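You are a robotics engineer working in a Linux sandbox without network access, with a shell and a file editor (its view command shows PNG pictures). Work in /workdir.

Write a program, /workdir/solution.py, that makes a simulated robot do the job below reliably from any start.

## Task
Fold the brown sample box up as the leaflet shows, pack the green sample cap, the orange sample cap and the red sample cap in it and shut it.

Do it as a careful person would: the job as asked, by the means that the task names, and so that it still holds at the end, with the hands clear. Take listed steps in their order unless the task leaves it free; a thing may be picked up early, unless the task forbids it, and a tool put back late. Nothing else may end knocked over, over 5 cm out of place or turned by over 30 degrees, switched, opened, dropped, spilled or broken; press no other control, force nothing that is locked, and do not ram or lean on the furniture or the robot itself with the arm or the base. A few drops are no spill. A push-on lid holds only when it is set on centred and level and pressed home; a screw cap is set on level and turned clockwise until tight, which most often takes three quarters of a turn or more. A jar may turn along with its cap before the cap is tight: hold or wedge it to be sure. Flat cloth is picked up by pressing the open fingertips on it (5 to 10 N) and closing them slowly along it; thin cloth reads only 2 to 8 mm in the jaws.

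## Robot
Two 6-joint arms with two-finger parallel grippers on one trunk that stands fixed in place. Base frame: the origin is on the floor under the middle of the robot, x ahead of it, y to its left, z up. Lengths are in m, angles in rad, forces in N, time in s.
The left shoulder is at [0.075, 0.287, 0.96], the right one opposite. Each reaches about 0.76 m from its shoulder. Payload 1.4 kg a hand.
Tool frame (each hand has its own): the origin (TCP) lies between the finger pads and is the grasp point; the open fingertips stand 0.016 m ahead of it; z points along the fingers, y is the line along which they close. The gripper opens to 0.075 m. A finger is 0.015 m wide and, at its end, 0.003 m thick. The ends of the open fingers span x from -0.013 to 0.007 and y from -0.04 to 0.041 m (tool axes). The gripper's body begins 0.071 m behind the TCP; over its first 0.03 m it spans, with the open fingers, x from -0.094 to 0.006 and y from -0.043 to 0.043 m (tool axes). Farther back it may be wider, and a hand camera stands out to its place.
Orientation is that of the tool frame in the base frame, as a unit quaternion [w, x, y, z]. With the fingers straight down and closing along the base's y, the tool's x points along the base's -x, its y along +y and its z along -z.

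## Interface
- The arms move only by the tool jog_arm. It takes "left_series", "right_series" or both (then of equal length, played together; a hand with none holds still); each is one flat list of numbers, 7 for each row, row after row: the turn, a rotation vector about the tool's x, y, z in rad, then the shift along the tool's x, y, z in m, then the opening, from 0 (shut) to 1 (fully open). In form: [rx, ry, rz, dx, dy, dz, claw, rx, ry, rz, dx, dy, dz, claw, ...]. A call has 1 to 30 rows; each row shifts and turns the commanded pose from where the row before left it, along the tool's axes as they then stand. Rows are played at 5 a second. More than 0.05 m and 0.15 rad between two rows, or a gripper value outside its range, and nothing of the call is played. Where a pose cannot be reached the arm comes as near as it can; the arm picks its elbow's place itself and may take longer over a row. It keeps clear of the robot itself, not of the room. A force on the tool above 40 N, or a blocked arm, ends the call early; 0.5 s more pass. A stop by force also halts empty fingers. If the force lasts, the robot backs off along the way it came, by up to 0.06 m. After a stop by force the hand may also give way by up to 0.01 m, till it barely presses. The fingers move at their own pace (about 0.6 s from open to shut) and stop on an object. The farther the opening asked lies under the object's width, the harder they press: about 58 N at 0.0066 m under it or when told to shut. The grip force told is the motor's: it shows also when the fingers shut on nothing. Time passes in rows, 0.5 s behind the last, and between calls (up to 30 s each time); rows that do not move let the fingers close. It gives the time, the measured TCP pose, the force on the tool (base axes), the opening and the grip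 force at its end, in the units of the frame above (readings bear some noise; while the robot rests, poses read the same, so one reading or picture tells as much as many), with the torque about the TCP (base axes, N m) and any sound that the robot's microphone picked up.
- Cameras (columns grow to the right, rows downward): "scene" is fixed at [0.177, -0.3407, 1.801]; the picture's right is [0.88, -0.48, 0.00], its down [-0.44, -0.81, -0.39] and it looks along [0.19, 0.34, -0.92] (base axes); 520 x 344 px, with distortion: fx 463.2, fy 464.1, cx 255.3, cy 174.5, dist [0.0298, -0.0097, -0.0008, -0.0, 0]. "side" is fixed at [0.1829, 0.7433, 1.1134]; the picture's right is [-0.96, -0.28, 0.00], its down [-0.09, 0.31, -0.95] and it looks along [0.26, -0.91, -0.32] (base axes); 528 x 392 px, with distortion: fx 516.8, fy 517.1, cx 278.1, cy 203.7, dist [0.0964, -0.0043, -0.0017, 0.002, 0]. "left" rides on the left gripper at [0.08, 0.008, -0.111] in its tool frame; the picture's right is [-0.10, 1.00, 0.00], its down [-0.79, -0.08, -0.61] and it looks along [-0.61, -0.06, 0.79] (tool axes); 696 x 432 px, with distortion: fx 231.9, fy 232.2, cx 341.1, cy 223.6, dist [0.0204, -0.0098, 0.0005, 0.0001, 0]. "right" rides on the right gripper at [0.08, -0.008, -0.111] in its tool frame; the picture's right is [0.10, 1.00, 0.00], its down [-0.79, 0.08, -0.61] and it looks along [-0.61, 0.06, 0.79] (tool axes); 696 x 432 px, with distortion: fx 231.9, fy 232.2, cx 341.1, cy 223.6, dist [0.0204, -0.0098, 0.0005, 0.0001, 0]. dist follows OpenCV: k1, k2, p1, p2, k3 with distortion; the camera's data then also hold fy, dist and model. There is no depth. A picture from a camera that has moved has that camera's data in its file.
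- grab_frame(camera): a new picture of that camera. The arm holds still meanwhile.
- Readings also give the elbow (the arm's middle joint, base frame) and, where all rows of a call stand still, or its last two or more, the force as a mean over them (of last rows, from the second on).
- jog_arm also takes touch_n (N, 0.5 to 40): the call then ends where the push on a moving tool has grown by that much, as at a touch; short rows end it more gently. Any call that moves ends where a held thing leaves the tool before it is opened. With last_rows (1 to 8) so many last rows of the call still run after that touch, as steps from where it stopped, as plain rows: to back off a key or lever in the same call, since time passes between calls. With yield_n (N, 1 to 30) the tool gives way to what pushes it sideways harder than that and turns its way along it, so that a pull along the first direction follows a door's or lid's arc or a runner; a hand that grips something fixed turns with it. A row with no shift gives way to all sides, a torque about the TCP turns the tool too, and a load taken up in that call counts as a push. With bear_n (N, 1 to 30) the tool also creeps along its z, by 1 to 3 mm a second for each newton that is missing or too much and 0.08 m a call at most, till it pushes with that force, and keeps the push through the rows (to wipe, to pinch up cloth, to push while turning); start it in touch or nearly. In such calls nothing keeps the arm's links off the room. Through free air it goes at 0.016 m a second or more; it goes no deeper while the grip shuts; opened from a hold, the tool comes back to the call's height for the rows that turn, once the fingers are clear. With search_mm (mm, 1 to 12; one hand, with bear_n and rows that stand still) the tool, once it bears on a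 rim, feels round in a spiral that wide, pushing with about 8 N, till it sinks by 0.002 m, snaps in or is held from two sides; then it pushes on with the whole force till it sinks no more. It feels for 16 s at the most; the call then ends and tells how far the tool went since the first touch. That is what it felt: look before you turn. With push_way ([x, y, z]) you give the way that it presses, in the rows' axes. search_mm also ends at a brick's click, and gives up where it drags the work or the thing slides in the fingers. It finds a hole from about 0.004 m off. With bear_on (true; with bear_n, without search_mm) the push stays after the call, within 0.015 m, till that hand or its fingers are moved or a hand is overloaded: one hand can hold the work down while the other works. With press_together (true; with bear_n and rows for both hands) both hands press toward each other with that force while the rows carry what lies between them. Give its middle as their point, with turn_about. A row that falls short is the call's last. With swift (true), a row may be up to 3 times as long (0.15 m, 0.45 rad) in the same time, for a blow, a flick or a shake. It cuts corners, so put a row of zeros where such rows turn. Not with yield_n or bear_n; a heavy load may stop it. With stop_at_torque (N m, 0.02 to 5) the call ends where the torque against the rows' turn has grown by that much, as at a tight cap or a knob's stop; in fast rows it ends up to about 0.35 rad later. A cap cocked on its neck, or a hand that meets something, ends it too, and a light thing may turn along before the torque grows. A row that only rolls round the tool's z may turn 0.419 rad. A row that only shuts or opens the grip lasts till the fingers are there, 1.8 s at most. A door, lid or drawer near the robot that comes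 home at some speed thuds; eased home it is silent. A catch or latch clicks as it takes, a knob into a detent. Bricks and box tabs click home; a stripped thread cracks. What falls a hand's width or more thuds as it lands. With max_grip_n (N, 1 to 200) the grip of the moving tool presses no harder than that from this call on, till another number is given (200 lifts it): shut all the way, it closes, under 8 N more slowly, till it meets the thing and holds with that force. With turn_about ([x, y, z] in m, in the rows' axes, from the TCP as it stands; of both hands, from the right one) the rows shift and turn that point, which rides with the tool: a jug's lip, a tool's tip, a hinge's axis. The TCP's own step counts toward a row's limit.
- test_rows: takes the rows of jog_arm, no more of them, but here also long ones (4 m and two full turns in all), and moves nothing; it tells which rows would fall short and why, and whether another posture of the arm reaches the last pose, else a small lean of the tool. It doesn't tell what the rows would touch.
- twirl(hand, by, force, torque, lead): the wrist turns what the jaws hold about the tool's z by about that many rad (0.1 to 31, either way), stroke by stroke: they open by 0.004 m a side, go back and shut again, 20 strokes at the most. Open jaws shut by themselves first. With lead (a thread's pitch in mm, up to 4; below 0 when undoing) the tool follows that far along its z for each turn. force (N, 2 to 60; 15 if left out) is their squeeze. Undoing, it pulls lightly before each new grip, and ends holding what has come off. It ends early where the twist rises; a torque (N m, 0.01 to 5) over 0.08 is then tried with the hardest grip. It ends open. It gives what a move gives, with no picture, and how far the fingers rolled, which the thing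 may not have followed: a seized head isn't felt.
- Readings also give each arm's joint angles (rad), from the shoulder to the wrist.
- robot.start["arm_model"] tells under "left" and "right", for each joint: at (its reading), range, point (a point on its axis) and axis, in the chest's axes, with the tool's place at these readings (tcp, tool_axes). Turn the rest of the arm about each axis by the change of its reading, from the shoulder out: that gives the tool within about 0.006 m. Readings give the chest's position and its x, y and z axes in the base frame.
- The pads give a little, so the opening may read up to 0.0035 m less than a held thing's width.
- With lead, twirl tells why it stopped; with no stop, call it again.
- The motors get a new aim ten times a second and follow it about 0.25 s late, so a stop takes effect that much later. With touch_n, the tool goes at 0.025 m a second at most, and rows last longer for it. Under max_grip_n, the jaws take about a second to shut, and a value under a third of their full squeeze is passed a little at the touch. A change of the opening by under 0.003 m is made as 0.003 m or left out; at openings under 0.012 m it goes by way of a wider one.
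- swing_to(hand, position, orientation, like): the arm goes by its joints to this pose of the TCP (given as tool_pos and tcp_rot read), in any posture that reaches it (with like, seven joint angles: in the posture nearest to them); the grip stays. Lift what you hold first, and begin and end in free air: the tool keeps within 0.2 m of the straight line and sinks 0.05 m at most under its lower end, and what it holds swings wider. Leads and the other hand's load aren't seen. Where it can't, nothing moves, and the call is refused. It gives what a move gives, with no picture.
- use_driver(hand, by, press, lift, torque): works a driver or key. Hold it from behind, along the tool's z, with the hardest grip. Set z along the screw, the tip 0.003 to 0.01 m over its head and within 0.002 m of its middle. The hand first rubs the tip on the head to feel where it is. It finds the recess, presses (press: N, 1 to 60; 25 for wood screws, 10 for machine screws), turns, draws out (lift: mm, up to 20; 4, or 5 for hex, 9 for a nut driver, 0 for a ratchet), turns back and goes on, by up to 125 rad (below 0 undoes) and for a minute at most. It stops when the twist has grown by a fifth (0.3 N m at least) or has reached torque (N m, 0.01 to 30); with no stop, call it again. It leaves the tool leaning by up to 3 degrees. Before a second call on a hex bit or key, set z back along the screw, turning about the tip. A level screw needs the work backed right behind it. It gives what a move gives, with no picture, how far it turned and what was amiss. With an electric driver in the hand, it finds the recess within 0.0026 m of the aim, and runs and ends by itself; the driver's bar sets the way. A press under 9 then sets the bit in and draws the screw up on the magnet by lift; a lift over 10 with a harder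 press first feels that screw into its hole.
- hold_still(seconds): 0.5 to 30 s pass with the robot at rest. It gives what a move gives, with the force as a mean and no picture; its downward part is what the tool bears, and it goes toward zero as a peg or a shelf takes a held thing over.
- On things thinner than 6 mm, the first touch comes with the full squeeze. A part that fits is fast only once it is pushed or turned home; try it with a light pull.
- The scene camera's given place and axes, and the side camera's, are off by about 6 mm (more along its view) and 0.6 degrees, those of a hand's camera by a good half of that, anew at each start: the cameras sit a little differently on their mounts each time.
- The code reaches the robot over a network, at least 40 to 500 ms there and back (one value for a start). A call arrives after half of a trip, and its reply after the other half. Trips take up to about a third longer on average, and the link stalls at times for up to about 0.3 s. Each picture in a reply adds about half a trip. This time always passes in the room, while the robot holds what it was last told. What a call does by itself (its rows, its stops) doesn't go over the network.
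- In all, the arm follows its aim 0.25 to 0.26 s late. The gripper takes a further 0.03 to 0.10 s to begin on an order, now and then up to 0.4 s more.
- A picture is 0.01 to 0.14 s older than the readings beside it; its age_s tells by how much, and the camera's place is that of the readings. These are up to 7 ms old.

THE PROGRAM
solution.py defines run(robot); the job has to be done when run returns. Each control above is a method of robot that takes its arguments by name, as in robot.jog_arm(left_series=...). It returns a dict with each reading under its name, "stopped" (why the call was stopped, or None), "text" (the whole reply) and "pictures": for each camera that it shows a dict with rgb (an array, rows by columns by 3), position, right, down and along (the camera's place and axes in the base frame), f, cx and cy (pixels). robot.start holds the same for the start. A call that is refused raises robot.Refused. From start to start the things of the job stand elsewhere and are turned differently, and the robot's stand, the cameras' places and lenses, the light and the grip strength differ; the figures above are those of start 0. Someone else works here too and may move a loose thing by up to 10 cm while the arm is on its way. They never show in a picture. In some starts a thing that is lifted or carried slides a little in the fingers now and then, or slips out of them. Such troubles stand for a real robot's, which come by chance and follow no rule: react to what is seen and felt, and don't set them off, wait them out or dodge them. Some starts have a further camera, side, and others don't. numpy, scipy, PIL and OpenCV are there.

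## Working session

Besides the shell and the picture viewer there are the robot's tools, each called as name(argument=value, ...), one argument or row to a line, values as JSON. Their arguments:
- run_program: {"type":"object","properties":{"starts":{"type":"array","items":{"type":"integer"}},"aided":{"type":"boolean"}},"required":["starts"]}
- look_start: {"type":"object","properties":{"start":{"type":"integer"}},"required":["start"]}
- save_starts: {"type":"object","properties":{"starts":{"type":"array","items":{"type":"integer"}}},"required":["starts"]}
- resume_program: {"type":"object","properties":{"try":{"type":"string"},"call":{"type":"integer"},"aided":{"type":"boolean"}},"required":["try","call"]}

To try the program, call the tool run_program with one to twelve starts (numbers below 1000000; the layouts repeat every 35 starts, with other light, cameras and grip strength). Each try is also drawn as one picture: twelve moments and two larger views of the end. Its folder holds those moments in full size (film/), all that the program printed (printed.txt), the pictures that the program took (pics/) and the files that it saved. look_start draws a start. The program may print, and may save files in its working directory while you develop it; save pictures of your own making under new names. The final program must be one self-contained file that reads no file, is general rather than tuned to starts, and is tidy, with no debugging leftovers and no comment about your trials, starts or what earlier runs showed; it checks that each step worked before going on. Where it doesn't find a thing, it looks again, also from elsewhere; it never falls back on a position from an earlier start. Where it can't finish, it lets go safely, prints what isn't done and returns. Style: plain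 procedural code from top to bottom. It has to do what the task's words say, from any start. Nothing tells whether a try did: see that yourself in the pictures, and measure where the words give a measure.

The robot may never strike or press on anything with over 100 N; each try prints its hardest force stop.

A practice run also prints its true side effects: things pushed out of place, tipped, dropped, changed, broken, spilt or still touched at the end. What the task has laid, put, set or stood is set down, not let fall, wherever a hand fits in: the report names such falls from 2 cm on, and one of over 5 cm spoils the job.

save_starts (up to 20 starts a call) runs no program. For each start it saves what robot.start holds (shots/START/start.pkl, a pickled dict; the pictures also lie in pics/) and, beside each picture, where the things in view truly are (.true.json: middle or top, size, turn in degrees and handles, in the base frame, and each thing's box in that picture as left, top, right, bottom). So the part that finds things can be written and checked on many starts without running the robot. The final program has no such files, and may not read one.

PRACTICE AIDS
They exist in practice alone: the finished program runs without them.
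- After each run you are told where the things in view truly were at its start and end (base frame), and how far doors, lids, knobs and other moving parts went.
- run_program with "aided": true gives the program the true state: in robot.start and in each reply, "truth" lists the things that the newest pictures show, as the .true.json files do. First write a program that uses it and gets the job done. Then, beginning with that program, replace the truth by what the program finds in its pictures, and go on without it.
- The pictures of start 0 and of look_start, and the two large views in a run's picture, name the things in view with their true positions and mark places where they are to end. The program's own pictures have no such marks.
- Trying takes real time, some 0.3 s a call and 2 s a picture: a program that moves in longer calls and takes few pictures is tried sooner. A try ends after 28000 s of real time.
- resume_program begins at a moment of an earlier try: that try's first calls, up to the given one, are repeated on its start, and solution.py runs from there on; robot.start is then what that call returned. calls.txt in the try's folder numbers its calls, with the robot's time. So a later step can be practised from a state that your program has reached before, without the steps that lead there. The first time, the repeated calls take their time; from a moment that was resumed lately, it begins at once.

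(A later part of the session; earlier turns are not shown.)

```bash
cd /workdir && cat src/b_sight.py src/c_setup.py
```

```text
# ---------------------------------------------------------------- box model

def rectangle(u0, u1, v0, v1):
    return [(u0, v0), (u1, v0), (u1, v1), (u0, v1)]


def blank_panels():
    """name -> (parent, a point on the crease, the way the panel points when flat, convex outlines), in mm."""
    panels = {
        "front": ("base", (-66.7, 0), (-1, 0), [rectangle(-107.7, -66.7, -101.5, 101.5)]),
        "top": ("front", (-107.7, 0), (-1, 0), [rectangle(-114.5, -107.7, -97, 97)]),
        "inner": ("top", (-114.5, 0), (-1, 0), [rectangle(-154.5, -114.5, -97, 97), rectangle(-157.5, -154, 40, 73),
                                                rectangle(-157.5, -154, -73, -40)]),
        "back": ("base", (66.6, 0), (1, 0), [rectangle(66.6, 107.5, -101.5, 101.5)]),
        "lid": ("back", (107.5, 0), (1, 0), [rectangle(107.5, 230.5, -97, 97)]),
        "flap": ("lid", (230.5, 0), (1, 0), [[(230.5, -91), (262.7, -80), (262.7, 80), (230.5, 91)]])}
    front_ear = np.array([(-63.2, 104.5), (-116.8, 104.5), (-116.8, 130.2), (-100, 141), (-63.2, 141)])
    back_ear = np.array([(63.2, 104.5), (110, 104.5), (110, 130.5), (92, 141), (63.2, 141)])
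    wing = np.array([(114, 97), (117, 107.5), (127, 118.5), (137, 124.5), (149, 129.5), (210.5, 129.5), (222, 97)])
    for name, s in SIDE.items():
        panels[name + " side"] = ("base", (0, s * 101.5), (0, s), [rectangle(-63.2, 63.2, s * 101.5, s * 142.5)])
        panels[name + " front ear"] = (name + " side", (-63.2, 0), (-1, 0), [front_ear * (1, s)])
        panels[name + " back ear"] = (name + " side", (63.2, 0), (1, 0), [back_ear * (1, s)])
        panels[name + " wing"] = ("lid", (0, s * 97), (0, s), [wing * (1, s)])
    return panels


def flat(points):
    return np.insert(np.asarray(points, float), 2, 0, axis=-1)


def edge_samples(outline):
    """Points every few millimetres along an outline, with the outward direction at each."""
    samples = []
    for a, b in zip(outline, np.roll(outline, -1, axis=0)):
        length = norm(b - a)
        out = np.cross(b - a, UP) / length
        out *= np.sign(out @ (a - outline.mean(0)))
        samples += [(a + (b - a) * s / length, out) for s in np.arange(length % 0.005 / 2 + 0.0025, length, 0.005)]
    return np.array(samples)


PANELS = blank_panels()
OUTLINES = [("base", flat(rectangle(-66.7, 66.6, -101.5, 101.5)) / 1000)]
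OUTLINES += [(name, flat(outline) / 1000) for name, panel in PANELS.items() for outline in panel[3]]
EDGES = [edge_samples(outline) for _, outline in OUTLINES]
HALF_CARD = 0.0015
POSE = ("x", "y", "yaw")


def panel_frames(box):
    """For each panel, the shift and turn that take its flat outline to the base frame."""
    frames = {"base": (np.array([box["x"], box["y"], TABLE + HALF_CARD]), about(UP, box["yaw"]))}
    for name, (parent, crease, out, _) in PANELS.items():
        place, turn = frames[parent]
        crease, fold = flat(crease) / 1000, about((out[1], -out[0], 0), box[name])
        frames[name] = place + turn @ (crease - fold @ crease), turn @ fold
    return frames


def solids(box):
    """The corners of each convex piece of card, in the base frame."""
    frames = panel_frames(box)
    return [frames[name][0] + np.vstack([outline + HALF_CARD * UP, outline - HALF_CARD * UP]) @ frames[name][1].T
            for name, outline in OUTLINES]


def edge_points(box):
    """For each edge sample: its place, the outward direction and the panel's normal, in the base frame."""
    frames = panel_frames(box)
    parts = []
    for (name, _), samples in zip(OUTLINES, EDGES):
        place, turn = frames[name]
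        parts.append([place + samples[:, 0] @ turn.T, samples[:, 1] @ turn.T, np.tile(turn[:, 2], (len(samples), 1))])
    return [np.vstack(column) for column in zip(*parts)]


def paint(shape, pieces):
    mask = np.zeros(shape, np.uint8)
    for piece in pieces:
        cv2.fillConvexPoly(mask, cv2.convexHull(np.int32(np.clip(piece, -4000, 4000) * 8)), 1, shift=3)
    return mask


def along(u, v, z):
    """A direction or force in the box's axes."""
    return about(UP, NOW.box["yaw"]) @ np.array([u, v, z], float)


def spot(u, v, z=0.0):
    """A place in the box's frame."""
    return np.array([NOW.box["x"], NOW.box["y"], TABLE]) + along(u, v, z) / 1000


def in_box(place):
    return about(UP, -NOW.box["yaw"]) @ (place - spot(0, 0)) * 1000


# ---------------------------------------------------------------- pictures

MOUNT = {"left": (np.array([0.0804, 0.0078, -0.111]), rot([-0.4963, -0.5477, 1.6016])),
         "right": (np.array([0.0804, -0.0079, -0.1104]), rot([-0.5335, -0.4838, 1.4154]))}
CELL = 0.004
GRID = np.stack(np.meshgrid(np.arange(0, 0.9, CELL), np.arange(-0.7, 0.7, CELL), indexing="ij"), axis=-1)
CARD_OVER_TABLE = 0.18


def mount(hand, error):
    """The camera's pose in the tool frame. The last six entries of error are its shift and turn."""
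    return MOUNT[hand][0] + error[11:14], rot(error[14:17]) @ MOUNT[hand][1]


def camera_pose(hand, q, error):
    (place, turn), (offset, tilt) = true_pose(hand, q, error), mount(hand, error)
    return place + turn @ offset, turn @ tilt


def project(view, points, pose=None):
    place, turn = pose or view.pose
    seen = (points - place) @ turn
    x, y = np.moveaxis(seen[..., :2] / np.maximum(seen[..., 2:], 1e-3), -1, 0)
    k1, k2, p1, p2, k3 = view.dist
    r2 = np.minimum(x * x + y * y, 4)
    gain = 1 + r2 * (k1 + r2 * (k2 + r2 * k3))
    return np.stack([view.f * (x * gain + 2 * p1 * x * y + p2 * (r2 + 2 * x * x)) + view.cx,
                     view.fy * (y * gain + p1 * (r2 + 2 * y * y) + 2 * p2 * x * y) + view.cy], axis=-1)


def from_above(view, image, height=0.0):
    """An image as it falls on a level plane over the table, cell by cell of GRID."""
    pixels = np.float32(project(view, np.insert(GRID, 2, TABLE + height, axis=-1)))
    return cv2.remap(np.float32(image), pixels[..., 0], pixels[..., 1], cv2.INTER_LINEAR)


def cell(points):
    """Places as (column, row) of GRID."""
    return ((points[..., :2] - GRID[0, 0]) / CELL)[..., ::-1]


def sample(image, pixels):
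    return map_coordinates(image, [pixels[..., 1], pixels[..., 0]], order=1)


def classify(view):
    """Adds the picture's log colours, its warmth, and card: 1 on card, -1 on the table, 0 on anything else."""
    view.logs = np.log(cv2.GaussianBlur(np.float32(view.rgb), (0, 0), 0.8) + 2)
    red, green, blue = np.moveaxis(view.logs, -1, 0)
    view.warmth = red - blue
    beige = (np.abs(green - (red + blue) / 2) < 0.12) & (red > np.log(30))
    near = (np.abs(GRID - (0.4, 0)) < (0.22, 0.4)).all(-1) & (from_above(view, beige) > 0.99)
    light, warmth = from_above(view, red)[near], from_above(view, view.warmth)[near]
    view.light = red - np.percentile(np.append(light, 0), 80)
    bright = from_above(view, view.light)[near] > -0.7
    counts = gaussian_filter1d(np.histogram(warmth[bright], 80, (0, 0.8))[0] + 1.0, 1.5)
    shift = round(CARD_OVER_TABLE * 100)
    table = (8 + np.argmax(counts[8:46] * counts[8 + shift:46 + shift]) + 0.5) / 100
    excess = view.warmth - table
    known = beige & (excess > -0.09) & (excess < 0.42) & ((view.light > -1) | (excess > CARD_OVER_TABLE))
    view.card = np.float32(np.clip((excess - CARD_OVER_TABLE / 2) / 0.05, -1, 1) * known)
    return view


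def take_view(camera):
    """A new picture with the camera's true pose. A hand camera's given pose tells the joint readings for it."""
    view = SimpleNamespace(**NOW.robot.grab_frame(camera=camera)["pictures"][camera], camera=camera)
    axes = Rotation.from_matrix(np.array([view.right, view.down, view.along]).T).as_matrix()
    view.pose = np.array(view.position), axes
    if camera in HANDS:
        turn = axes @ MOUNT[camera][1].T
        view.q = less_play(camera, inverse(camera, view.position - turn @ MOUNT[camera][0], turn))
        view.pose = camera_pose(camera, view.q, ARM[camera].error)
    return classify(view)


# ---------------------------------------------------------------- finding the box

def silhouette(view, box, pose=None):
    return paint(view.card.shape, [project(view, solid, pose) for solid in solids(box)])


def search(views, box, turns, reach):
    """Slides the box's outline over the table in the given turns, and gives the best place in each, best first."""
    maps = [from_above(view, view.card, 0.003) for view in views]
    middle = np.array([box["x"], box["y"]])
    half = 90
    found = []
    for turn in turns:
        score = 0
        for view, seen in zip(views, maps):
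            eye = view.pose[0]
            shadows = [eye + (solid - eye) * (eye[2] - TABLE - 0.003) / np.maximum(eye[2] - solid[:, 2:], 0.02)
                       for solid in solids({**box, "yaw": box["yaw"] + turn})]
            mask = paint((2 * half + 1,) * 2, [cell(shadow) - cell(middle) + half for shadow in shadows])
            score = score + cv2.filter2D(seen, -1, 2.0 * mask - cv2.dilate(mask, np.ones((9, 9))),
                                         borderType=cv2.BORDER_CONSTANT)
        score[np.linalg.norm(GRID - middle, axis=-1) > reach] = -np.inf
        x, y = GRID.reshape(-1, 2)[score.argmax()]
        found.append((score.max(), {**box, "x": x, "y": y, "yaw": box["yaw"] + turn}))
    return [box for _, box in sorted(found, key=lambda pair: -pair[0])]


def match_edges(view, box, pose, reach):
    """Looks for the step from card to table within reach pixels of each edge on the box's silhouette."""
    places, outs, normals = edge_points(box)
    middle = project(view, places, pose)
    across = (project(view, places + 0.001 * np.cross(outs, normals), pose) - middle)[:, ::-1] * (1, -1)
    across /= np.linalg.norm(across, axis=1, keepdims=True) + 1e-9
    across *= np.sign(((project(view, places + 0.001 * outs, pose) - middle) * across).sum(1))[:, None]
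    faces = HALF_CARD * np.sign(((project(view, places + 0.001 * normals, pose) - middle) * across).sum(1))[:, None]
    pixels = project(view, places + faces * normals, pose)
    mask = np.float32(silhouette(view, box, pose))
    exposed = sum(sample(mask, pixels + across * far) for far in (2.5, 4.5, 7)) < 0.1
    exposed &= (np.abs(sample(view.card, pixels + across * 4)) > 0.3) & (np.abs(sample(view.card, pixels - across * 4)) > 0.3)
    offsets = np.arange(-reach - 5, reach + 5.1, 0.5)
    lines = pixels[:, None] + across[:, None] * offsets[:, None]
    means = uniform_filter1d(sample(view.card, lines), 7, axis=1)
    steps = means[:, :-12] - means[:, 12:]
    slopes = -gaussian_filter1d(sample(view.warmth, lines), 2, axis=1, order=1)[:, 6:-6] * (steps > 1.2)
    best = np.clip((slopes * (1 - 0.3 * np.abs(offsets[6:-6]) / reach)).argmax(1), 2, slopes.shape[1] - 3)
    window = best[:, None] + np.arange(-2, 3)
    weights = np.maximum(np.take_along_axis(slopes, window, 1), 0) ** 2
    found = (weights * offsets[6:-6][window]).sum(1) / (weights.sum(1) + 1e-12)
    good = np.flatnonzero(exposed & (weights.min(1) > 0) & (np.abs(found) < reach))
    return SimpleNamespace(index=good, faces=faces[good], across=across[good], exposed=int(exposed.sum()),
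                           pixels=pixels[good] + across[good] * found[good, None])


def fit(views, box, spread, slack, reaches):
    """Fits the box's entries named in spread, and each camera's pose within slack (m, rad), to the card's edges."""
    names = list(spread)
    scales = np.r_[list(spread.values()), np.tile(np.repeat(slack, 3), len(views))]

    def unpack(x):
        x = x * scales
        moved = {**box, **{name: box[name] + change for name, change in zip(names, x)}}
        shifts = x[len(names):].reshape(-1, 6)
        return moved, [(view.pose[0] + s[:3], rot(s[3:]) @ view.pose[1]) for view, s in zip(views, shifts)]

    def misses(x):
        moved, poses = unpack(x)
        places, _, normals = edge_points(moved)
        return np.concatenate([((project(view, places[m.index] + m.faces * normals[m.index], pose) - m.pixels)
                                * m.across).sum(1) for view, pose, m in zip(views, poses, matches)])

    x = np.zeros(len(scales))
    for reach in reaches:
        moved, poses = unpack(x)
        matches = [match_edges(view, moved, pose, reach) for view, pose in zip(views, poses)]
        for _ in range(4):
            miss = misses(x)
            weight = 1 / np.sqrt(1 + (miss / max(0.7, reach / 5)) ** 2)
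            slope = np.array([misses(x + 1e-4 * unit) - miss for unit in np.eye(len(x))]).T / 1e-4 * weight[:, None]
            certainty = slope.T @ slope + np.eye(len(x))
            x = x - np.linalg.solve(certainty, slope.T @ (miss * weight) + x)
    moved, poses = unpack(x)
    hits = int((np.abs(misses(x)) < 1.2).sum())
    return SimpleNamespace(box=moved, poses=poses, hits=hits, share=hits / max(1, sum(m.exposed for m in matches)),
                           doubt=np.linalg.inv(certainty) * np.outer(scales, scales))


def coverage(views, box):
    """How much more card than table the box's silhouettes cover, in pixels."""
    return sum(view.card[silhouette(view, box) > 0].sum() for view in views)


def scan(views, box, name, low, high):
    """The angle of one crease that covers best; the present one, where the pictures don't tell."""
    return max(np.arange(low, high + 1, 4.0), key=lambda a: coverage(views, {**box, name: a}) - 0.5 * abs(a - box[name]))


# ---------------------------------------------------------------- calibration

# x, y toward the hand's own side, height, then yaw, pitch and roll toward the other side
CALIBRATION_POSES = ((0.36, 0.14, 0.20, 0, 8, 12), (0.36, 0.24, 0.13, 75, 15, 0), (0.38, 0.17, 0.09, 0, 12, 50),
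                     (0.45, 0.08, 0.11, 10, 28, 0), (0.35, 0.05, 0.10, 10, 25, -35), (0.36, 0.02, 0.10, -55, 0, 12),
                     (0.29, 0.06, 0.10, 20, 0, 0))
ARM_DOUBT = np.repeat([0.04, 0.006, 0.014, 0.003, 0.006], [6, 3, 2, 3, 3])
FINGER_APEXES = np.array([(0.0065, -0.0395, 0.016), (0.0065, 0.0395, 0.016)])


def resting(hand):
    return to(np.array([0.27, 0.32 * SIDE[hand] - 0.02, 0.91]), facing(0))


def rest(*hands):
    away = [hand for hand in hands if norm(ARM[hand].aim["at"] - resting(hand)["at"]) > 0.02]
    if away:
        travel({hand: resting(hand) for hand in away})


def find_apexes(view):
    """Where the two open fingertips end in a hand camera's picture; not a number where the background is dark."""
    apexes = np.full((2, 2), np.nan)
    for k, (column, line) in enumerate(np.int32(project(view, FINGER_APEXES, MOUNT[view.camera]))):
        patch = np.float32(view.rgb[line - 16:line + 16, column - 20:column + 20, 0])
        patch = cv2.resize(cv2.GaussianBlur(patch, (0, 0), 0.6), None, fx=4, fy=4, interpolation=cv2.INTER_CUBIC)
        dark, light = np.percentile(patch, 2), np.median(patch[:40])
        labels = cv2.connectedComponents(np.uint8(patch < (dark + light) / 2))[1]
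        lines, columns = np.nonzero(labels == np.bincount(labels[-1], minlength=2)[1:].argmax() + 1)
        if light > 2 * dark and len(lines) and lines.min() > 8:
            apexes[k] = column - 20.375 + columns[lines < lines.min() + 4].mean() / 4, line - 16.5 + lines.min() / 4
    return apexes


def fit_arms(views, box):
    """Fits both arms' errors to the camera poses seen against the blank. Gives the worst view's misfit."""
    middle = np.array([box["x"], box["y"], TABLE])
    noise = np.diag(np.repeat([0.0005, 0.002], 3) ** 2)
    weights = [np.linalg.cholesky(np.linalg.inv(view.doubt + noise)).T for view in views]
    apexes = {view.camera: (view, np.ma.median(np.ma.masked_invalid(
        [other.apexes for other in views if other.camera == view.camera]), axis=0)) for view in views}
    scales = np.r_[ARM_DOUBT, ARM_DOUBT, 0.03, 0.03, 0.1]

    def misses(x):
        x = x * scales
        errors, shift, turn = dict(zip(HANDS, x[:34].reshape(2, 17))), flat(x[34:36]), rot(x[36] * UP)
        parts = []
        for view, weight in zip(views, weights):
            place, axes = camera_pose(view.camera, view.q, errors[view.camera])
            seen_place, seen_axes = middle + shift + turn @ (view.seen[0] - middle), turn @ view.seen[1]
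            parts.append(weight @ np.r_[place - seen_place, rotvec(axes @ seen_axes.T)])
        for hand, (view, pixels) in apexes.items():
            parts.append(np.ma.filled(project(view, FINGER_APEXES, mount(hand, errors[hand])) - pixels, 0).ravel() / 0.6)
        return np.concatenate(parts + [x / scales])

    result = least_squares(misses, np.zeros(len(scales)), loss="soft_l1", f_scale=2, ftol=1e-4)
    x = result.x * scales
    for hand, error in zip(HANDS, x[:34].reshape(2, 17)):
        ARM[hand].error = error
        aim_here(hand)
    for view in views:
        view.pose = camera_pose(view.camera, view.q, ARM[view.camera].error)
    NOW.box = {**box, "x": box["x"] + x[34], "y": box["y"] + x[35], "yaw": box["yaw"] + np.degrees(x[36])}
    return np.sqrt((result.fun[:6 * len(views)].reshape(-1, 6) ** 2).mean(1)).max()


def sight_blank(view, box):
    """Adds to a view the pose that its camera must have if the flat blank lies as box says."""
    near = search([view], box, np.arange(-9, 10, 3), 0.08)[0]
    turn = about(UP, box["yaw"] - near["yaw"])
    place = flat([box["x"], box["y"]]) + turn @ (view.pose[0] - flat([near["x"], near["y"]]))
    result = fit([SimpleNamespace(**{**vars(view), "pose": (place, turn @ view.pose[1])})], box, {}, (0.015, 0.06),
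                 (20, 14, 9, 6, 4, 3))
    view.seen, view.doubt, view.apexes = result.poses[0], result.doubt * 2, find_apexes(view)
    return result.hits > 60 and result.share > 0.75


def calibrate():
    """Finds the flat blank and looks at it from many postures with each hand."""
    for _ in range(3):
        travel({hand: dict(resting(hand), gap=75) for hand in HANDS}, hold=3)
        overview = [take_view(camera) for camera in ("scene", *HANDS)]
        blank = {"x": 0.4, "y": 0.0, "yaw": 0.0, **dict.fromkeys(PANELS, 0.0)}
        blank = search(overview, blank, np.arange(0, 360, 6), 0.35)[0]
        views = []
        for hand in HANDS:
            s = SIDE[hand]
            for x, y, height, yaw, pitch, roll in CALIBRATION_POSES:
                travel({hand: to(np.array([x, s * y, TABLE + height]), facing(-s * yaw, pitch, -s * roll))}, hold=4)
                settle(hand, tries=0)
                view = take_view(hand)
                if sight_blank(view, blank):
                    views.append(view)
                    if len(views) == 1 or views[-2].camera != hand:
                        fit_arms(views, blank)
            travel({hand: to(np.array([0.3, s * 0.15, 0.9]), facing(0))})
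            rest(hand)
        if all(sum(view.camera == hand for view in views) >= 5 for hand in HANDS) and fit_arms(views, blank) < 3:
            for view in overview[1:]:
                view.pose = camera_pose(view.camera, view.q, ARM[view.camera].error)
            return overview + views
    raise Trouble("the flat box wasn't seen well enough to calibrate the arms")


# ---------------------------------------------------------------- table and caps

CAPS = ("green", "orange", "red")
CAP_RADIUS, CAP_HEIGHT = 0.029, 0.026


def cap_colours(view):
    red, green, blue = np.moveaxis(view.logs, -1, 0)
    fiery = (red - green > 0.42) & (red - blue > 0.9)
    yellowish = green - blue > 0.6 * (red - green)
    return {"green": (green - red > 0.55) & (green - blue > 0.38), "orange": fiery & yellowish, "red": fiery & ~yellowish}


def find_cap(views, colour):
    """The place of a cap in the nearest view that shows it whole, or None."""
    found = []
    for view in views:
        mask = np.uint8(from_above(view, cap_colours(view)[colour], CAP_HEIGHT / 2) > 0.5)
        for contour in cv2.findContours(mask, cv2.RETR_EXTERNAL, cv2.CHAIN_APPROX_SIMPLE)[0]:
            moments = cv2.moments(cv2.convexHull(contour))
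            if moments["m00"] < 80:
                continue
            place = GRID[0, 0] + CELL * np.array([moments["m01"], moments["m10"]]) / moments["m00"]
            sight = np.append(place, TABLE) - view.pose[0]
            radius = CAP_RADIUS - CELL / 2
            whole = np.pi * radius ** 2 + 2 * radius * CAP_HEIGHT * norm(sight[:2]) / -sight[2]
            misfit = abs(moments["m00"] * CELL ** 2 / whole - 1)
            if misfit < 0.25 and place[0] < 0.78 and abs(place[1]) < 0.58:
                found.append((norm(sight) + 2 * misfit, *place))
    return np.array(min(found)[1:]) if found else None


def distances(marked):
    """For each cell of GRID, how far it is to the nearest marked one."""
    return distance_transform_edt(marked == 0) * CELL if marked.any() else np.ones(marked.shape)


def room(start, way):
    """How far the free table goes from a place in a direction."""
    steps = np.arange(0, 0.8, CELL)
    return steps[np.argmin(sample(np.float32(NOW.free), cell(np.array(start) + np.outer(steps, way))) > 0.5)]


def table_edges():
    """The x of the table's near edge, the x where the free table ends ahead, and the y of its right edge."""
    far = 0.4 + min(room((0.4, y), (1, 0)) for y in (-0.1, 0, 0.1))
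    return 0.4 - room((0.4, 0), (-1, 0)), far, -room((0.4, 0), (0, -1))


def map_table(views):
    """Marks the cells that more views show as table or card than as floor, leaflet or anything else."""
    votes = 0
    for view in views:
        labels = cv2.connectedComponents(cv2.erode(np.uint8(view.card != 0), np.ones((3, 3))))[1]
        table = (labels > 0) & (np.bincount(labels.ravel())[labels] > 6000)
        grey = (view.light < -0.7) & (view.logs[..., 1] - view.logs[..., 0] < 0.15)
        caps = cv2.dilate(np.uint8(sum(cap_colours(view).values())), np.ones((9, 9))) > 0
        votes = votes + from_above(view, np.where(table, 1, np.where(grey | caps, 0, -1)))
    disc = cv2.getStructuringElement(cv2.MORPH_ELLIPSE, (19, 19))
    free = cv2.morphologyEx(np.uint8(votes > 0.5), cv2.MORPH_CLOSE, disc) & (votes > -1.5)
    labels = cv2.connectedComponents(cv2.morphologyEx(free, cv2.MORPH_OPEN, disc))[1]
    NOW.free = binary_fill_holes(labels == np.bincount(labels[labels > 0]).argmax())
    near, _, right = table_edges()
    NOW.leaflets = distances(~NOW.free & (GRID[..., 0] > near + 0.08) & (GRID[..., 1] > right + 0.05))
```

```bash
cd /workdir && cat src/e_caps.py dry2.py d2.sh b.sh sv.sh exp/f4.py
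```

```text
# ---------------------------------------------------------------- handling the caps

# x, y, z in the tool frame and radius: the open fingertips, the gripper's body, the wrist and the camera
HAND_BALLS = np.array([(-5, -39, 6, 8), (-5, 39, 6, 8), (-70, -25, -90, 24), (-70, 25, -90, 24), (-15, -25, -90, 24),
                       (-15, 25, -90, 24), (-44, 0, -166, 42), (88, 0, -111, 34)]) / 1000
GRIP_HEIGHT = TABLE + 0.009


def footprint(pieces):
    return paint(GRID.shape[:2], [cell(piece) for piece in pieces])


def obstacles(colour):
    """What stands around a cap, as name -> (top, distance map)."""
    x, y = np.moveaxis(GRID, -1, 0)
    tops = [(solid[:, 2].max() - TABLE, solid) for solid in solids(NOW.box)]
    caps = [np.linalg.norm(GRID - place, axis=-1) - CAP_RADIUS for other, place in NOW.caps.items() if other != colour]
    return {"leaflets": (LEAFLET_TOP, NOW.leaflets),
            "trunk": (TRUNK[2], distances((x < TRUNK[0]) & (np.abs(y) < TRUNK[1]))),
            "walls": (TABLE + 0.046, distances(footprint([solid for top, solid in tops if top > 0.012]))),
            "lid": (box_top(), distances(footprint([solid for top, solid in tops if top > 0.055]))),
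            "caps": (TABLE + CAP_HEIGHT, np.min(caps + [np.ones(x.shape)], axis=0))}


def crowding(around, path):
    """A cost that grows as the hand, along a path, comes within 2 cm of what stands around."""
    balls = np.array([at + (HAND_BALLS[:, :3] - fingertip()) @ turn.T for at, turn in path])
    gaps = [np.maximum(sample(far, cell(balls)), balls[..., 2] - top) - HAND_BALLS[:, 3] for top, far in around.values()]
    return (np.maximum(0, 1 - np.array(gaps) / 0.02) ** 2).sum()


def plan_carry(colour, goal, end_yaw, tried):
    """The hand and the path that carry a cap low and level to its goal with the most room, by a grip not yet tried."""
    start, around = NOW.caps[colour], obstacles(colour)
    elbowed = np.array([min(start[0], goal[0]), max(tuple(start), tuple(goal))[1]])
    options = []
    for detour, corner in enumerate(((start + goal) / 2, elbowed)):
        track = np.vstack([np.linspace(start, corner, 9), np.linspace(corner, goal, 9)[1:]])
        lifts = np.interp(sample(around["walls"][1], cell(track)), (0.055, 0.085), (0.054, 0.034))
        places = np.column_stack([np.vstack([start, track, goal]), GRIP_HEIGHT + np.r_[0, lifts, 0.002]])
        for pitch in (0, 10, 20, 30):
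            for yaw in range(-90, 91, 15):
                yaws = np.interp(range(len(places)), (3, 15), (yaw, yaw if end_yaw is None else end_yaw))
                path = [(at, facing(heading, pitch)) for at, heading in zip(places, yaws)]
                likeness = sum(max(0, 1 - abs(yaw - other) / 40) for other in tried)
                options.append((crowding(around, path) + likeness + 0.1 * detour + pitch / 100 + abs(yaw) / 1000, yaw, path))
    for _, yaw, path in sorted(options, key=lambda option: option[0]):
        for hand in HANDS[::1 if start[1] + goal[1] > 0 else -1]:
            if all(can_reach(hand, *step) for step in [(at + 0.08 * UP, turn) for at, turn in (path[0], path[-1])] + path):
                tried.append(yaw)
                return hand, path
    raise Trouble(f"the {colour} cap is out of reach")


def locate(colour):
    """Looks for a cap from several places over the table."""
    for x, y in ((0.29, 0.29), (0.36, 0.12), (0.22, 0.42)):
        for hand in HANDS:
            rise(hand, box_top() + 0.04)
        z = max(TABLE + 0.17, box_top() + 0.05)
        travel({hand: to(np.array([x, y * SIDE[hand], z]), facing(0), 75) for hand in HANDS}, hold=3)
        place = find_cap([take_view(camera) for camera in ("scene", *HANDS)], colour)
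        if place is not None:
            NOW.caps[colour] = place
            return
    raise Trouble(f"the {colour} cap isn't to be seen")


def check_cap(hand):
    if not 50 < gap(hand) < 62:
        raise Trouble(f"the {hand} hand isn't holding the cap")


def carry_cap(colour, hand, path):
    at, turn = path[0]
    come(hand, to(at + 0.08 * UP, turn, 75))
    go(hand, to(at + 0.07 * UP), hold=4)
    seen = find_cap([take_view(hand)], colour)
    if seen is None or norm(seen - at[:2]) > 0.025:
        raise Trouble("it isn't where it was")
    at = np.append(seen, at[2])
    go(hand, to(at + 0.026 * UP), step=0.015, hold=2)
    settle(hand, tries=1)
    go(hand, to(at), step=0.008, hold=2)
    if where(hand)[0][2] > at[2] + 0.006:
        raise Trouble("the fingers don't get down beside it")
    go(hand, to(gap=0), hold=3, max_grip_n=15)
    check_cap(hand)
    go(hand, to(np.append(seen, path[1][0][2])), *[to(*step) for step in path[2:-1]], hold=2)
    check_cap(hand)
    settle(hand, tries=1)
    go(hand, to(path[-1][0]), step=0.008, hold=2)
    check_cap(hand)
    if where(hand)[0][2] > GRIP_HEIGHT + 0.009:
        raise Trouble("it doesn't get down to its place")
    NOW.caps[colour] = where(hand)[0][:2]
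    go(hand, to(gap=66), to(), to(path[-1][0] + 0.04 * UP), to(path[-1][0] + 0.08 * UP), hold=0, max_grip_n=FULL_GRIP)


def move_cap(colour, goal, end_yaw=None):
    """Sets a cap down at a goal; finds it anew if it has been moved or has slipped."""
    tried = []
    for _ in range(7):
        try:
            return carry_cap(colour, *plan_carry(colour, goal, end_yaw, tried))
        except (Trouble, NOW.robot.Refused) as trouble:
            print(f"{colour} cap: {trouble}")
            back_off()
        locate(colour)
    raise Trouble(f"couldn't move the {colour} cap")


def working_area(route):
    """The distance of each cell from where the box, and the hands lying low beside it, will pass."""
    pieces = []
    poses = [[NOW.box[key] for key in POSE]] + [NOW.places[name] for name in route]
    for a, b in zip(poses, poses[1:]):
        for share in np.linspace(0, 1, 12):
            pose = np.add(a, share * np.array([b[0] - a[0], b[1] - a[1], wrap(b[2] - a[2])]))
            pieces += [solid[solid[:, 2] < TABLE + 0.05] for solid in solids({**NOW.box, **dict(zip(POSE, pose))})]
    for name, (x, y, yaw) in zip(route, poses[1:]):
        pieces += [flat([x, y]) + flat(zone) / 1000 @ about(UP, yaw).T for zone in LOW_ZONES.get(name, [])]
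    return distances(footprint([piece for piece in pieces if len(piece)]))


def reach_map(hand):
    return np.linalg.norm(GRID - shoulder(hand)[:2], axis=-1)


def best_place(colour, worth):
    """The cell of most worth among those where a cap stands safely and can be taken up again."""
    around, reach = obstacles(colour), np.minimum(*map(reach_map, HANDS))
    fits = ((distances(~NOW.free) > 0.045) & (around["caps"][1] > 0.055) & (around["walls"][1] > 0.05)
            & (reach > 0.21) & (reach < 0.56) & (around["trunk"][1] > 0.075))
    worth = worth + 0.2 * np.minimum(around["leaflets"][1], 0.13)
    return GRID.reshape(-1, 2)[np.where(fits, worth, -np.inf).argmax()]


def clear_way(route):
    """Parks the caps away from where the box will be worked on."""
    leeway = np.minimum(working_area(route), 0.07)
    for colour in CAPS * 2:
        place = NOW.caps[colour]
        reach = reach_map("left" if place[1] > 0 else "right")
        goal = best_place(colour, leeway - 0.02 * np.linalg.norm(GRID - place, axis=-1) - 0.1 * np.maximum(reach, 0.42)
                          - (GRID[..., 1] * place[1] < 0))
        present, better = sample(leeway, cell(np.array([place, goal])))
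        if present < min(0.045, better - 0.012):
            move_cap(colour, goal)
"dry run with an ideal robot: reach and clearances.  dry2.py [-v] layouts"
import sys
exec(open('ld.py').read())
MAPS=pickle.load(open('maps.pkl','rb'))
def spheres(h,q,w):
    p,R,O,A=chain(h,q); L=[(x,y,-90,22) for x in(-75,-44,-13) for y in(-24,24)]+[(88,0,-111,32),(40,0,-115,12),(-44,0,-130,35),(-44,0,-166,40)]
    L+=[(x,s*(w/2+t),z,r) for s in(1,-1) for x,t,z,r in((-2,0,4,8),(-10,0,-18,14),(-22,-4,-48,22))]
    L=np.array(L)/1e3; C=list(p+L[:,:3]@R.T); r=list(L[:,3])
    for t in np.linspace(0,1,6): C.append(O[3]+(O[2]-O[3])*t); r.append(0.04)
    K=np.vstack([p+np.array(((-20,0,-45),(-80,0,-86),(-10,0,-86),(80,0,-111),(-44,0,-120),(-44,0,-166)))/1e3@R.T,O[3]])
    return np.array(C),np.array(r),K
RB=np.array([44,51,35,28,40,45,45])/1e3; RA=np.array([25,23,22,0,54,67,45])/1e3
def body(h,q):
    p,R=chain(h,q)[:2]; k=p+GUARD_BALLS[:,:3]@R.T
    return (np.minimum(np.linalg.norm(np.maximum(np.abs(k)-TRUNK,0),axis=1),np.linalg.norm(np.maximum(np.abs(k-shoulder(h))-0.048*UP,0),axis=1)-0.04)-GUARD_BALLS[:,3]).min()
def wedge(C,foot,y0,y1,xs):
    "distance to an A-frame: foot x, half width xs, y range, 0.26 high"
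    dx=np.abs(C[:,0]-foot-xs); z=C[:,2]-TABLE; n=np.array([0.26,xs])/np.hypot(0.26,xs)
    d=np.maximum(dx-xs,z-0.26); dy=np.maximum(np.maximum(y0-C[:,1],C[:,1]-y1),0)
    return np.where(dy>0,np.hypot(np.maximum(d,0),dy),d)
def caller():
    f=sys._getframe(1); L=[]
    while f.f_code.co_name!='run':
        if f.f_code.co_name not in ('play','move','go','travel','servo','settle','<lambda>','jog_arm','achieve','act'): L.append(f.f_code.co_name)
        f=f.f_back
    return '<'.join(L[:4])
def step():
    f=sys._getframe(1)
    while f.f_back.f_code.co_name!='run': f=f.f_back
    return f.f_code.co_name
QUE={h:[] for h in HANDS}; _target=target
def target(h,q,aim): QUE[h].append(q); return _target(h,q,aim)
JOINT_PLAY=JOINT_PLAY*0
class Fake:
    class Refused(Exception): pass
    def __init__(s):
        s.q={h:inverse(h,np.array([0.29,SIDE[h]*0.29,0.93]),facing(0)) for h in HANDS}; s.c={h:chain(h,q)[:2] for h,q in s.q.items()}; s.w={h:1 for h in s.q}; s.t=0; s.start=s.read(); s.worst={}; s.qc=dict(s.q); s.pics=0; s.calls=0; s.T={}
    def read(s):
        r={'t':s.t,'text':'heard: click','stopped':None}
        for h,q in s.q.items():
            p,R=chain(h,q)[:2]; r.update({h+'_tool_pos':p,h+'_tcp_rot':np.roll(Rotation.from_matrix(R).as_quat(),1),h+'_joint angles':np.insert(q,2,0),h+'_gripper_width':max(0.003,s.w[h]*0.075)})
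        return r
    def jog_arm(s,**kw):
        rows={h:np.reshape(kw[h+'_series'],(-1,7)) for h in s.q if h+'_series' in kw}; who=caller()
        for i in range(len(next(iter(rows.values())))):
            s.t+=0.2
            for h,r in rows.items():
                p,R=s.c[h]; s.c[h]=(p+R@r[i,3:6],R@rot(r[i,:3])); s.w[h]=r[i,6]; qc=inverse(h,*s.c[h]); s.qc[h]=qc; s.q[h]=QUE[h].pop(0)
            (A,a,_),(B,b,_)=[spheres(h,s.q[h]+sag(h,s.q[h]),s.w[h]*75) for h in s.q]; KA,KB=[spheres(h,s.qc[h],0)[2] for h in s.q]
            m={'arms':min((np.linalg.norm(A[:,None]-B,axis=2)-a[:,None]-b).min(),(np.linalg.norm(KA[:,None]-KB,axis=2)-RA[:,None]-RA).min())-0.012,'plate':min(body(h,s.qc[h]) for h in s.q)}
            C=np.vstack([A,B]); r=np.r_[a,b]; hi=np.r_[0:10,22:32]
            m['table']=(C[hi,2]-TABLE-r[hi]).min()+0.005
            m['leafL']=(wedge(C,s.xe+0.225,s.ye+0.785,2,0.1)-r).min(); m['leafB']=(wedge(C,s.foot,-0.3,0.15,0.1)-r).min()
            if 'cap' not in who: m['caps']=min((np.hypot(np.maximum(np.linalg.norm(C[:,:2]-p,axis=1)-0.029,0),np.maximum(C[:,2]-TABLE-0.026,0))-r).min() for p in NOW.caps.values()) if NOW.caps else 1
            S=[x for x in solids(NOW.box) if x[:,2].max()>TABLE+0.015]
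            if S:
                Pp=np.vstack([np.linspace(x[j],x[(j+1)%len(x)],8) for x in S for j in range(len(x))]); hb=np.r_[0:10,16:32,38:44]
                m['box']=(np.linalg.norm(C[hb,None]-Pp,axis=2)-r[hb,None]).min()
            for k,v in m.items(): s.worst[who,k]=min(s.worst.get((who,k),(1,'')),(v,' '.join(h[0]+str(np.round(ARM[h].aim['at']*100).astype(int)) for h in rows)))
        s.t+=0.8; s.calls+=1; s.T[who.split('<')[-1] if 0 else step()]=s.t; return s.read()
    def hold_still(s,seconds): s.t+=seconds; return s.read()
def one(n):
    global calibrate,map_table,find_cap,take_view,measure,check_cap,is_packed,table_edges
    box,caps,free=MAPS[n]; F=Fake(); NOW.free=free; NOW.caps={}; NOW.box=dict(box)
    xe,foot,ye=_edges(); F.xe,F.foot,F.ye=xe,foot,ye; x,y=np.moveaxis(GRID,-1,0)
    xe=round(xe*20+.2)/20; ye=round(ye*20-.2)/20; F.xe,F.ye=xe,ye; free=(x>xe)&(y>ye)&(y<0.58)&((x<foot)|free); free&=~((y>ye+0.785)&(x>xe+0.225)&(x<xe+0.42)); NOW.free=free; NOW.leaflets=distances(~free&(x>xe+0.08)&(y>ye+0.05))
    calibrate=lambda:[0]; map_table=lambda v:0; check_cap=lambda h:0; is_packed=lambda *a:True
    find_cap=lambda v,c: NOW.caps.get(c,np.array(caps[CAPS.index(c)]))
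    def take_view(c): F.pics+=1; F.t+=0.5
    def measure(views,guesses,loose,turns,reach):
        b=dict(NOW.box)
        if len(guesses)>1: b.update(guesses[1])
        for k,r in loose.items():
            if r==(0,44): b[k]+=9
        return SimpleNamespace(box=b,hits=99,share=1)
    moves=[]
    global carry_cap
    def carry_cap(c,h,p): moves.append(f"{c[0]}{np.round(NOW.caps[c]*100).astype(int)}>{np.round(p[-1][0][:2]*100).astype(int)}"); return _cc(c,h,p)
    print(f'{n} {xe:.2f} {foot:.2f} {ye:.2f}',end=' '); run(F)
    print(f't{F.t:.0f}',' '.join(moves[:-3]).replace('[ ','[').replace(' -','-'))
    seen={('box','shut')}; '-v' in sys.argv and print('  ',' '.join(OPT).replace('pinch','p').replace('fold_e','e').replace('fold','f')); OPT.clear()
    for (who,k),(v,w) in sorted(F.worst.items(),key=lambda i:i[1][0]):
        key=(k,who.split('<')[-1])
        if v<(0.03 if '-v' in sys.argv else 0.008) and key not in seen: print(f'      {k} {v*1e3:.0f} {who} {w}'); seen.add(key)
OPT=[]; _fr=first_reachable
def first_reachable(h,o,p):
    r=_fr(h,o,p); t=f"{sys._getframe(1).f_code.co_name[:6]}{h[0]}{np.round(r)}"
    if not OPT or OPT[-1]!=t: OPT.append(t)
    return r
import builtins
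def print(*a,**k):
    if a and a[0]!='The box is folded, packed and shut.' and a!=LAST[0]: builtins.print(*a,**k)
    LAST[0]=a
LAST=[0]
_edges=table_edges; _cc=carry_cap
if __name__=='__main__':
    L=[int(a) for a in sys.argv[1:] if a.isdigit()] or range(35)
    for n in L: one(n)
#!/bin/bash
cd /workdir; (python3 dry2.py $(seq 0 17) > v/d1.txt 2>&1 &  python3 dry2.py $(seq 18 34) > v/d2.txt 2>&1; wait); cat v/d1.txt v/d2.txt
#!/bin/bash
cd /workdir; cat src/[a-z]_*.py src/dbg.py "$@" > solution.py; python3 -m pyflakes solution.py 2>/dev/null | head; python3 -c "compile(open('solution.py').read(),'s','exec')"
#!/bin/bash
# compact summary of a run's out.txt: only the changed angles per survey
python3 - "$@" <<'PY'
import sys,re,glob
for f in sys.argv[1:]:
    f=glob.glob(f'/workdir/runs/{f}/out.txt')[0]; print('==',f.split('/')[-2]); prev=set(); line=''; acts=[]; call=0
    for l in open(f):
        l=l.rstrip(); w=l.split()
        if not w: continue
        if l.startswith('SURVEY'):
            body=l.split(' box[')[0].split()[4:]; cur=set(body); err=re.search(r'box\[(.*?)\]',l); e=[float(x) for x in err.group(1).split()] if err else [0]
            ch=[b for b in body if b not in prev and not any(re.match(r'([A-Za-z]+)(-?\d+)',b).group(1)==re.match(r'([A-Za-z]+)(-?\d+)',p).group(1) and abs(int(re.match(r'([A-Za-z]+)(-?\d+)',b).group(2))-int(re.match(r'([A-Za-z]+)(-?\d+)',p).group(2)))<3 and ('(' in b)==('(' in p) for p in prev)]
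            a=acts[-1] if acts else '-'; acts=[]
            pose=f"{float(w[1])*1e3:.0f},{float(w[2])*1e3:.0f},{float(w[3]):.0f}"
            pend=f" | {a}:"+(' '.join(ch) if ch or a not in('drag','carry') else '')+(' '+pose if a in('drag','carry') else '')+(f' ERR{e}' if max(map(abs,e))>4.5 else ''); prev=cur; line+=pend
        elif l.startswith('## state'):
            if 'survey' in l: line+=f'@{w[2]}'
            elif 'cap' != w[-1]: print(line); line=f'{" ".join(w[2:4]+w[5:])}'
        elif l.startswith(('PRINT','Traceback')) or l.startswith('  !!') : line+=' <'+l.strip()[:130].replace('PRINT ','')+'>'
        elif l.startswith('MOVE CAP'): line+=' cap:'+w[2]
        elif ':' in w[0] and w[0].split(':')[0] in('drag_stroke','carry_stroke','pinch','fold','fold_ear','fold_on_lid','raise_front','roll_front','lift_lid','raise_lid','close_lid','carry_cap'): acts.append(w[0].split(':')[0].replace('_stroke',''))
    print(line)
PY

RESUME_CALL=703
LIDQ=({"back": (30, 94), "lid": (-10, 100)}, ({}, dict(back=88, lid=94, flap=84), dict(back=55, lid=55, flap=57)))
def run(robot):
    resume(robot,'061_start12'); guarded(lambda:(close_lid(),survey(*LIDQ),wait(20),survey(*LIDQ)))
```

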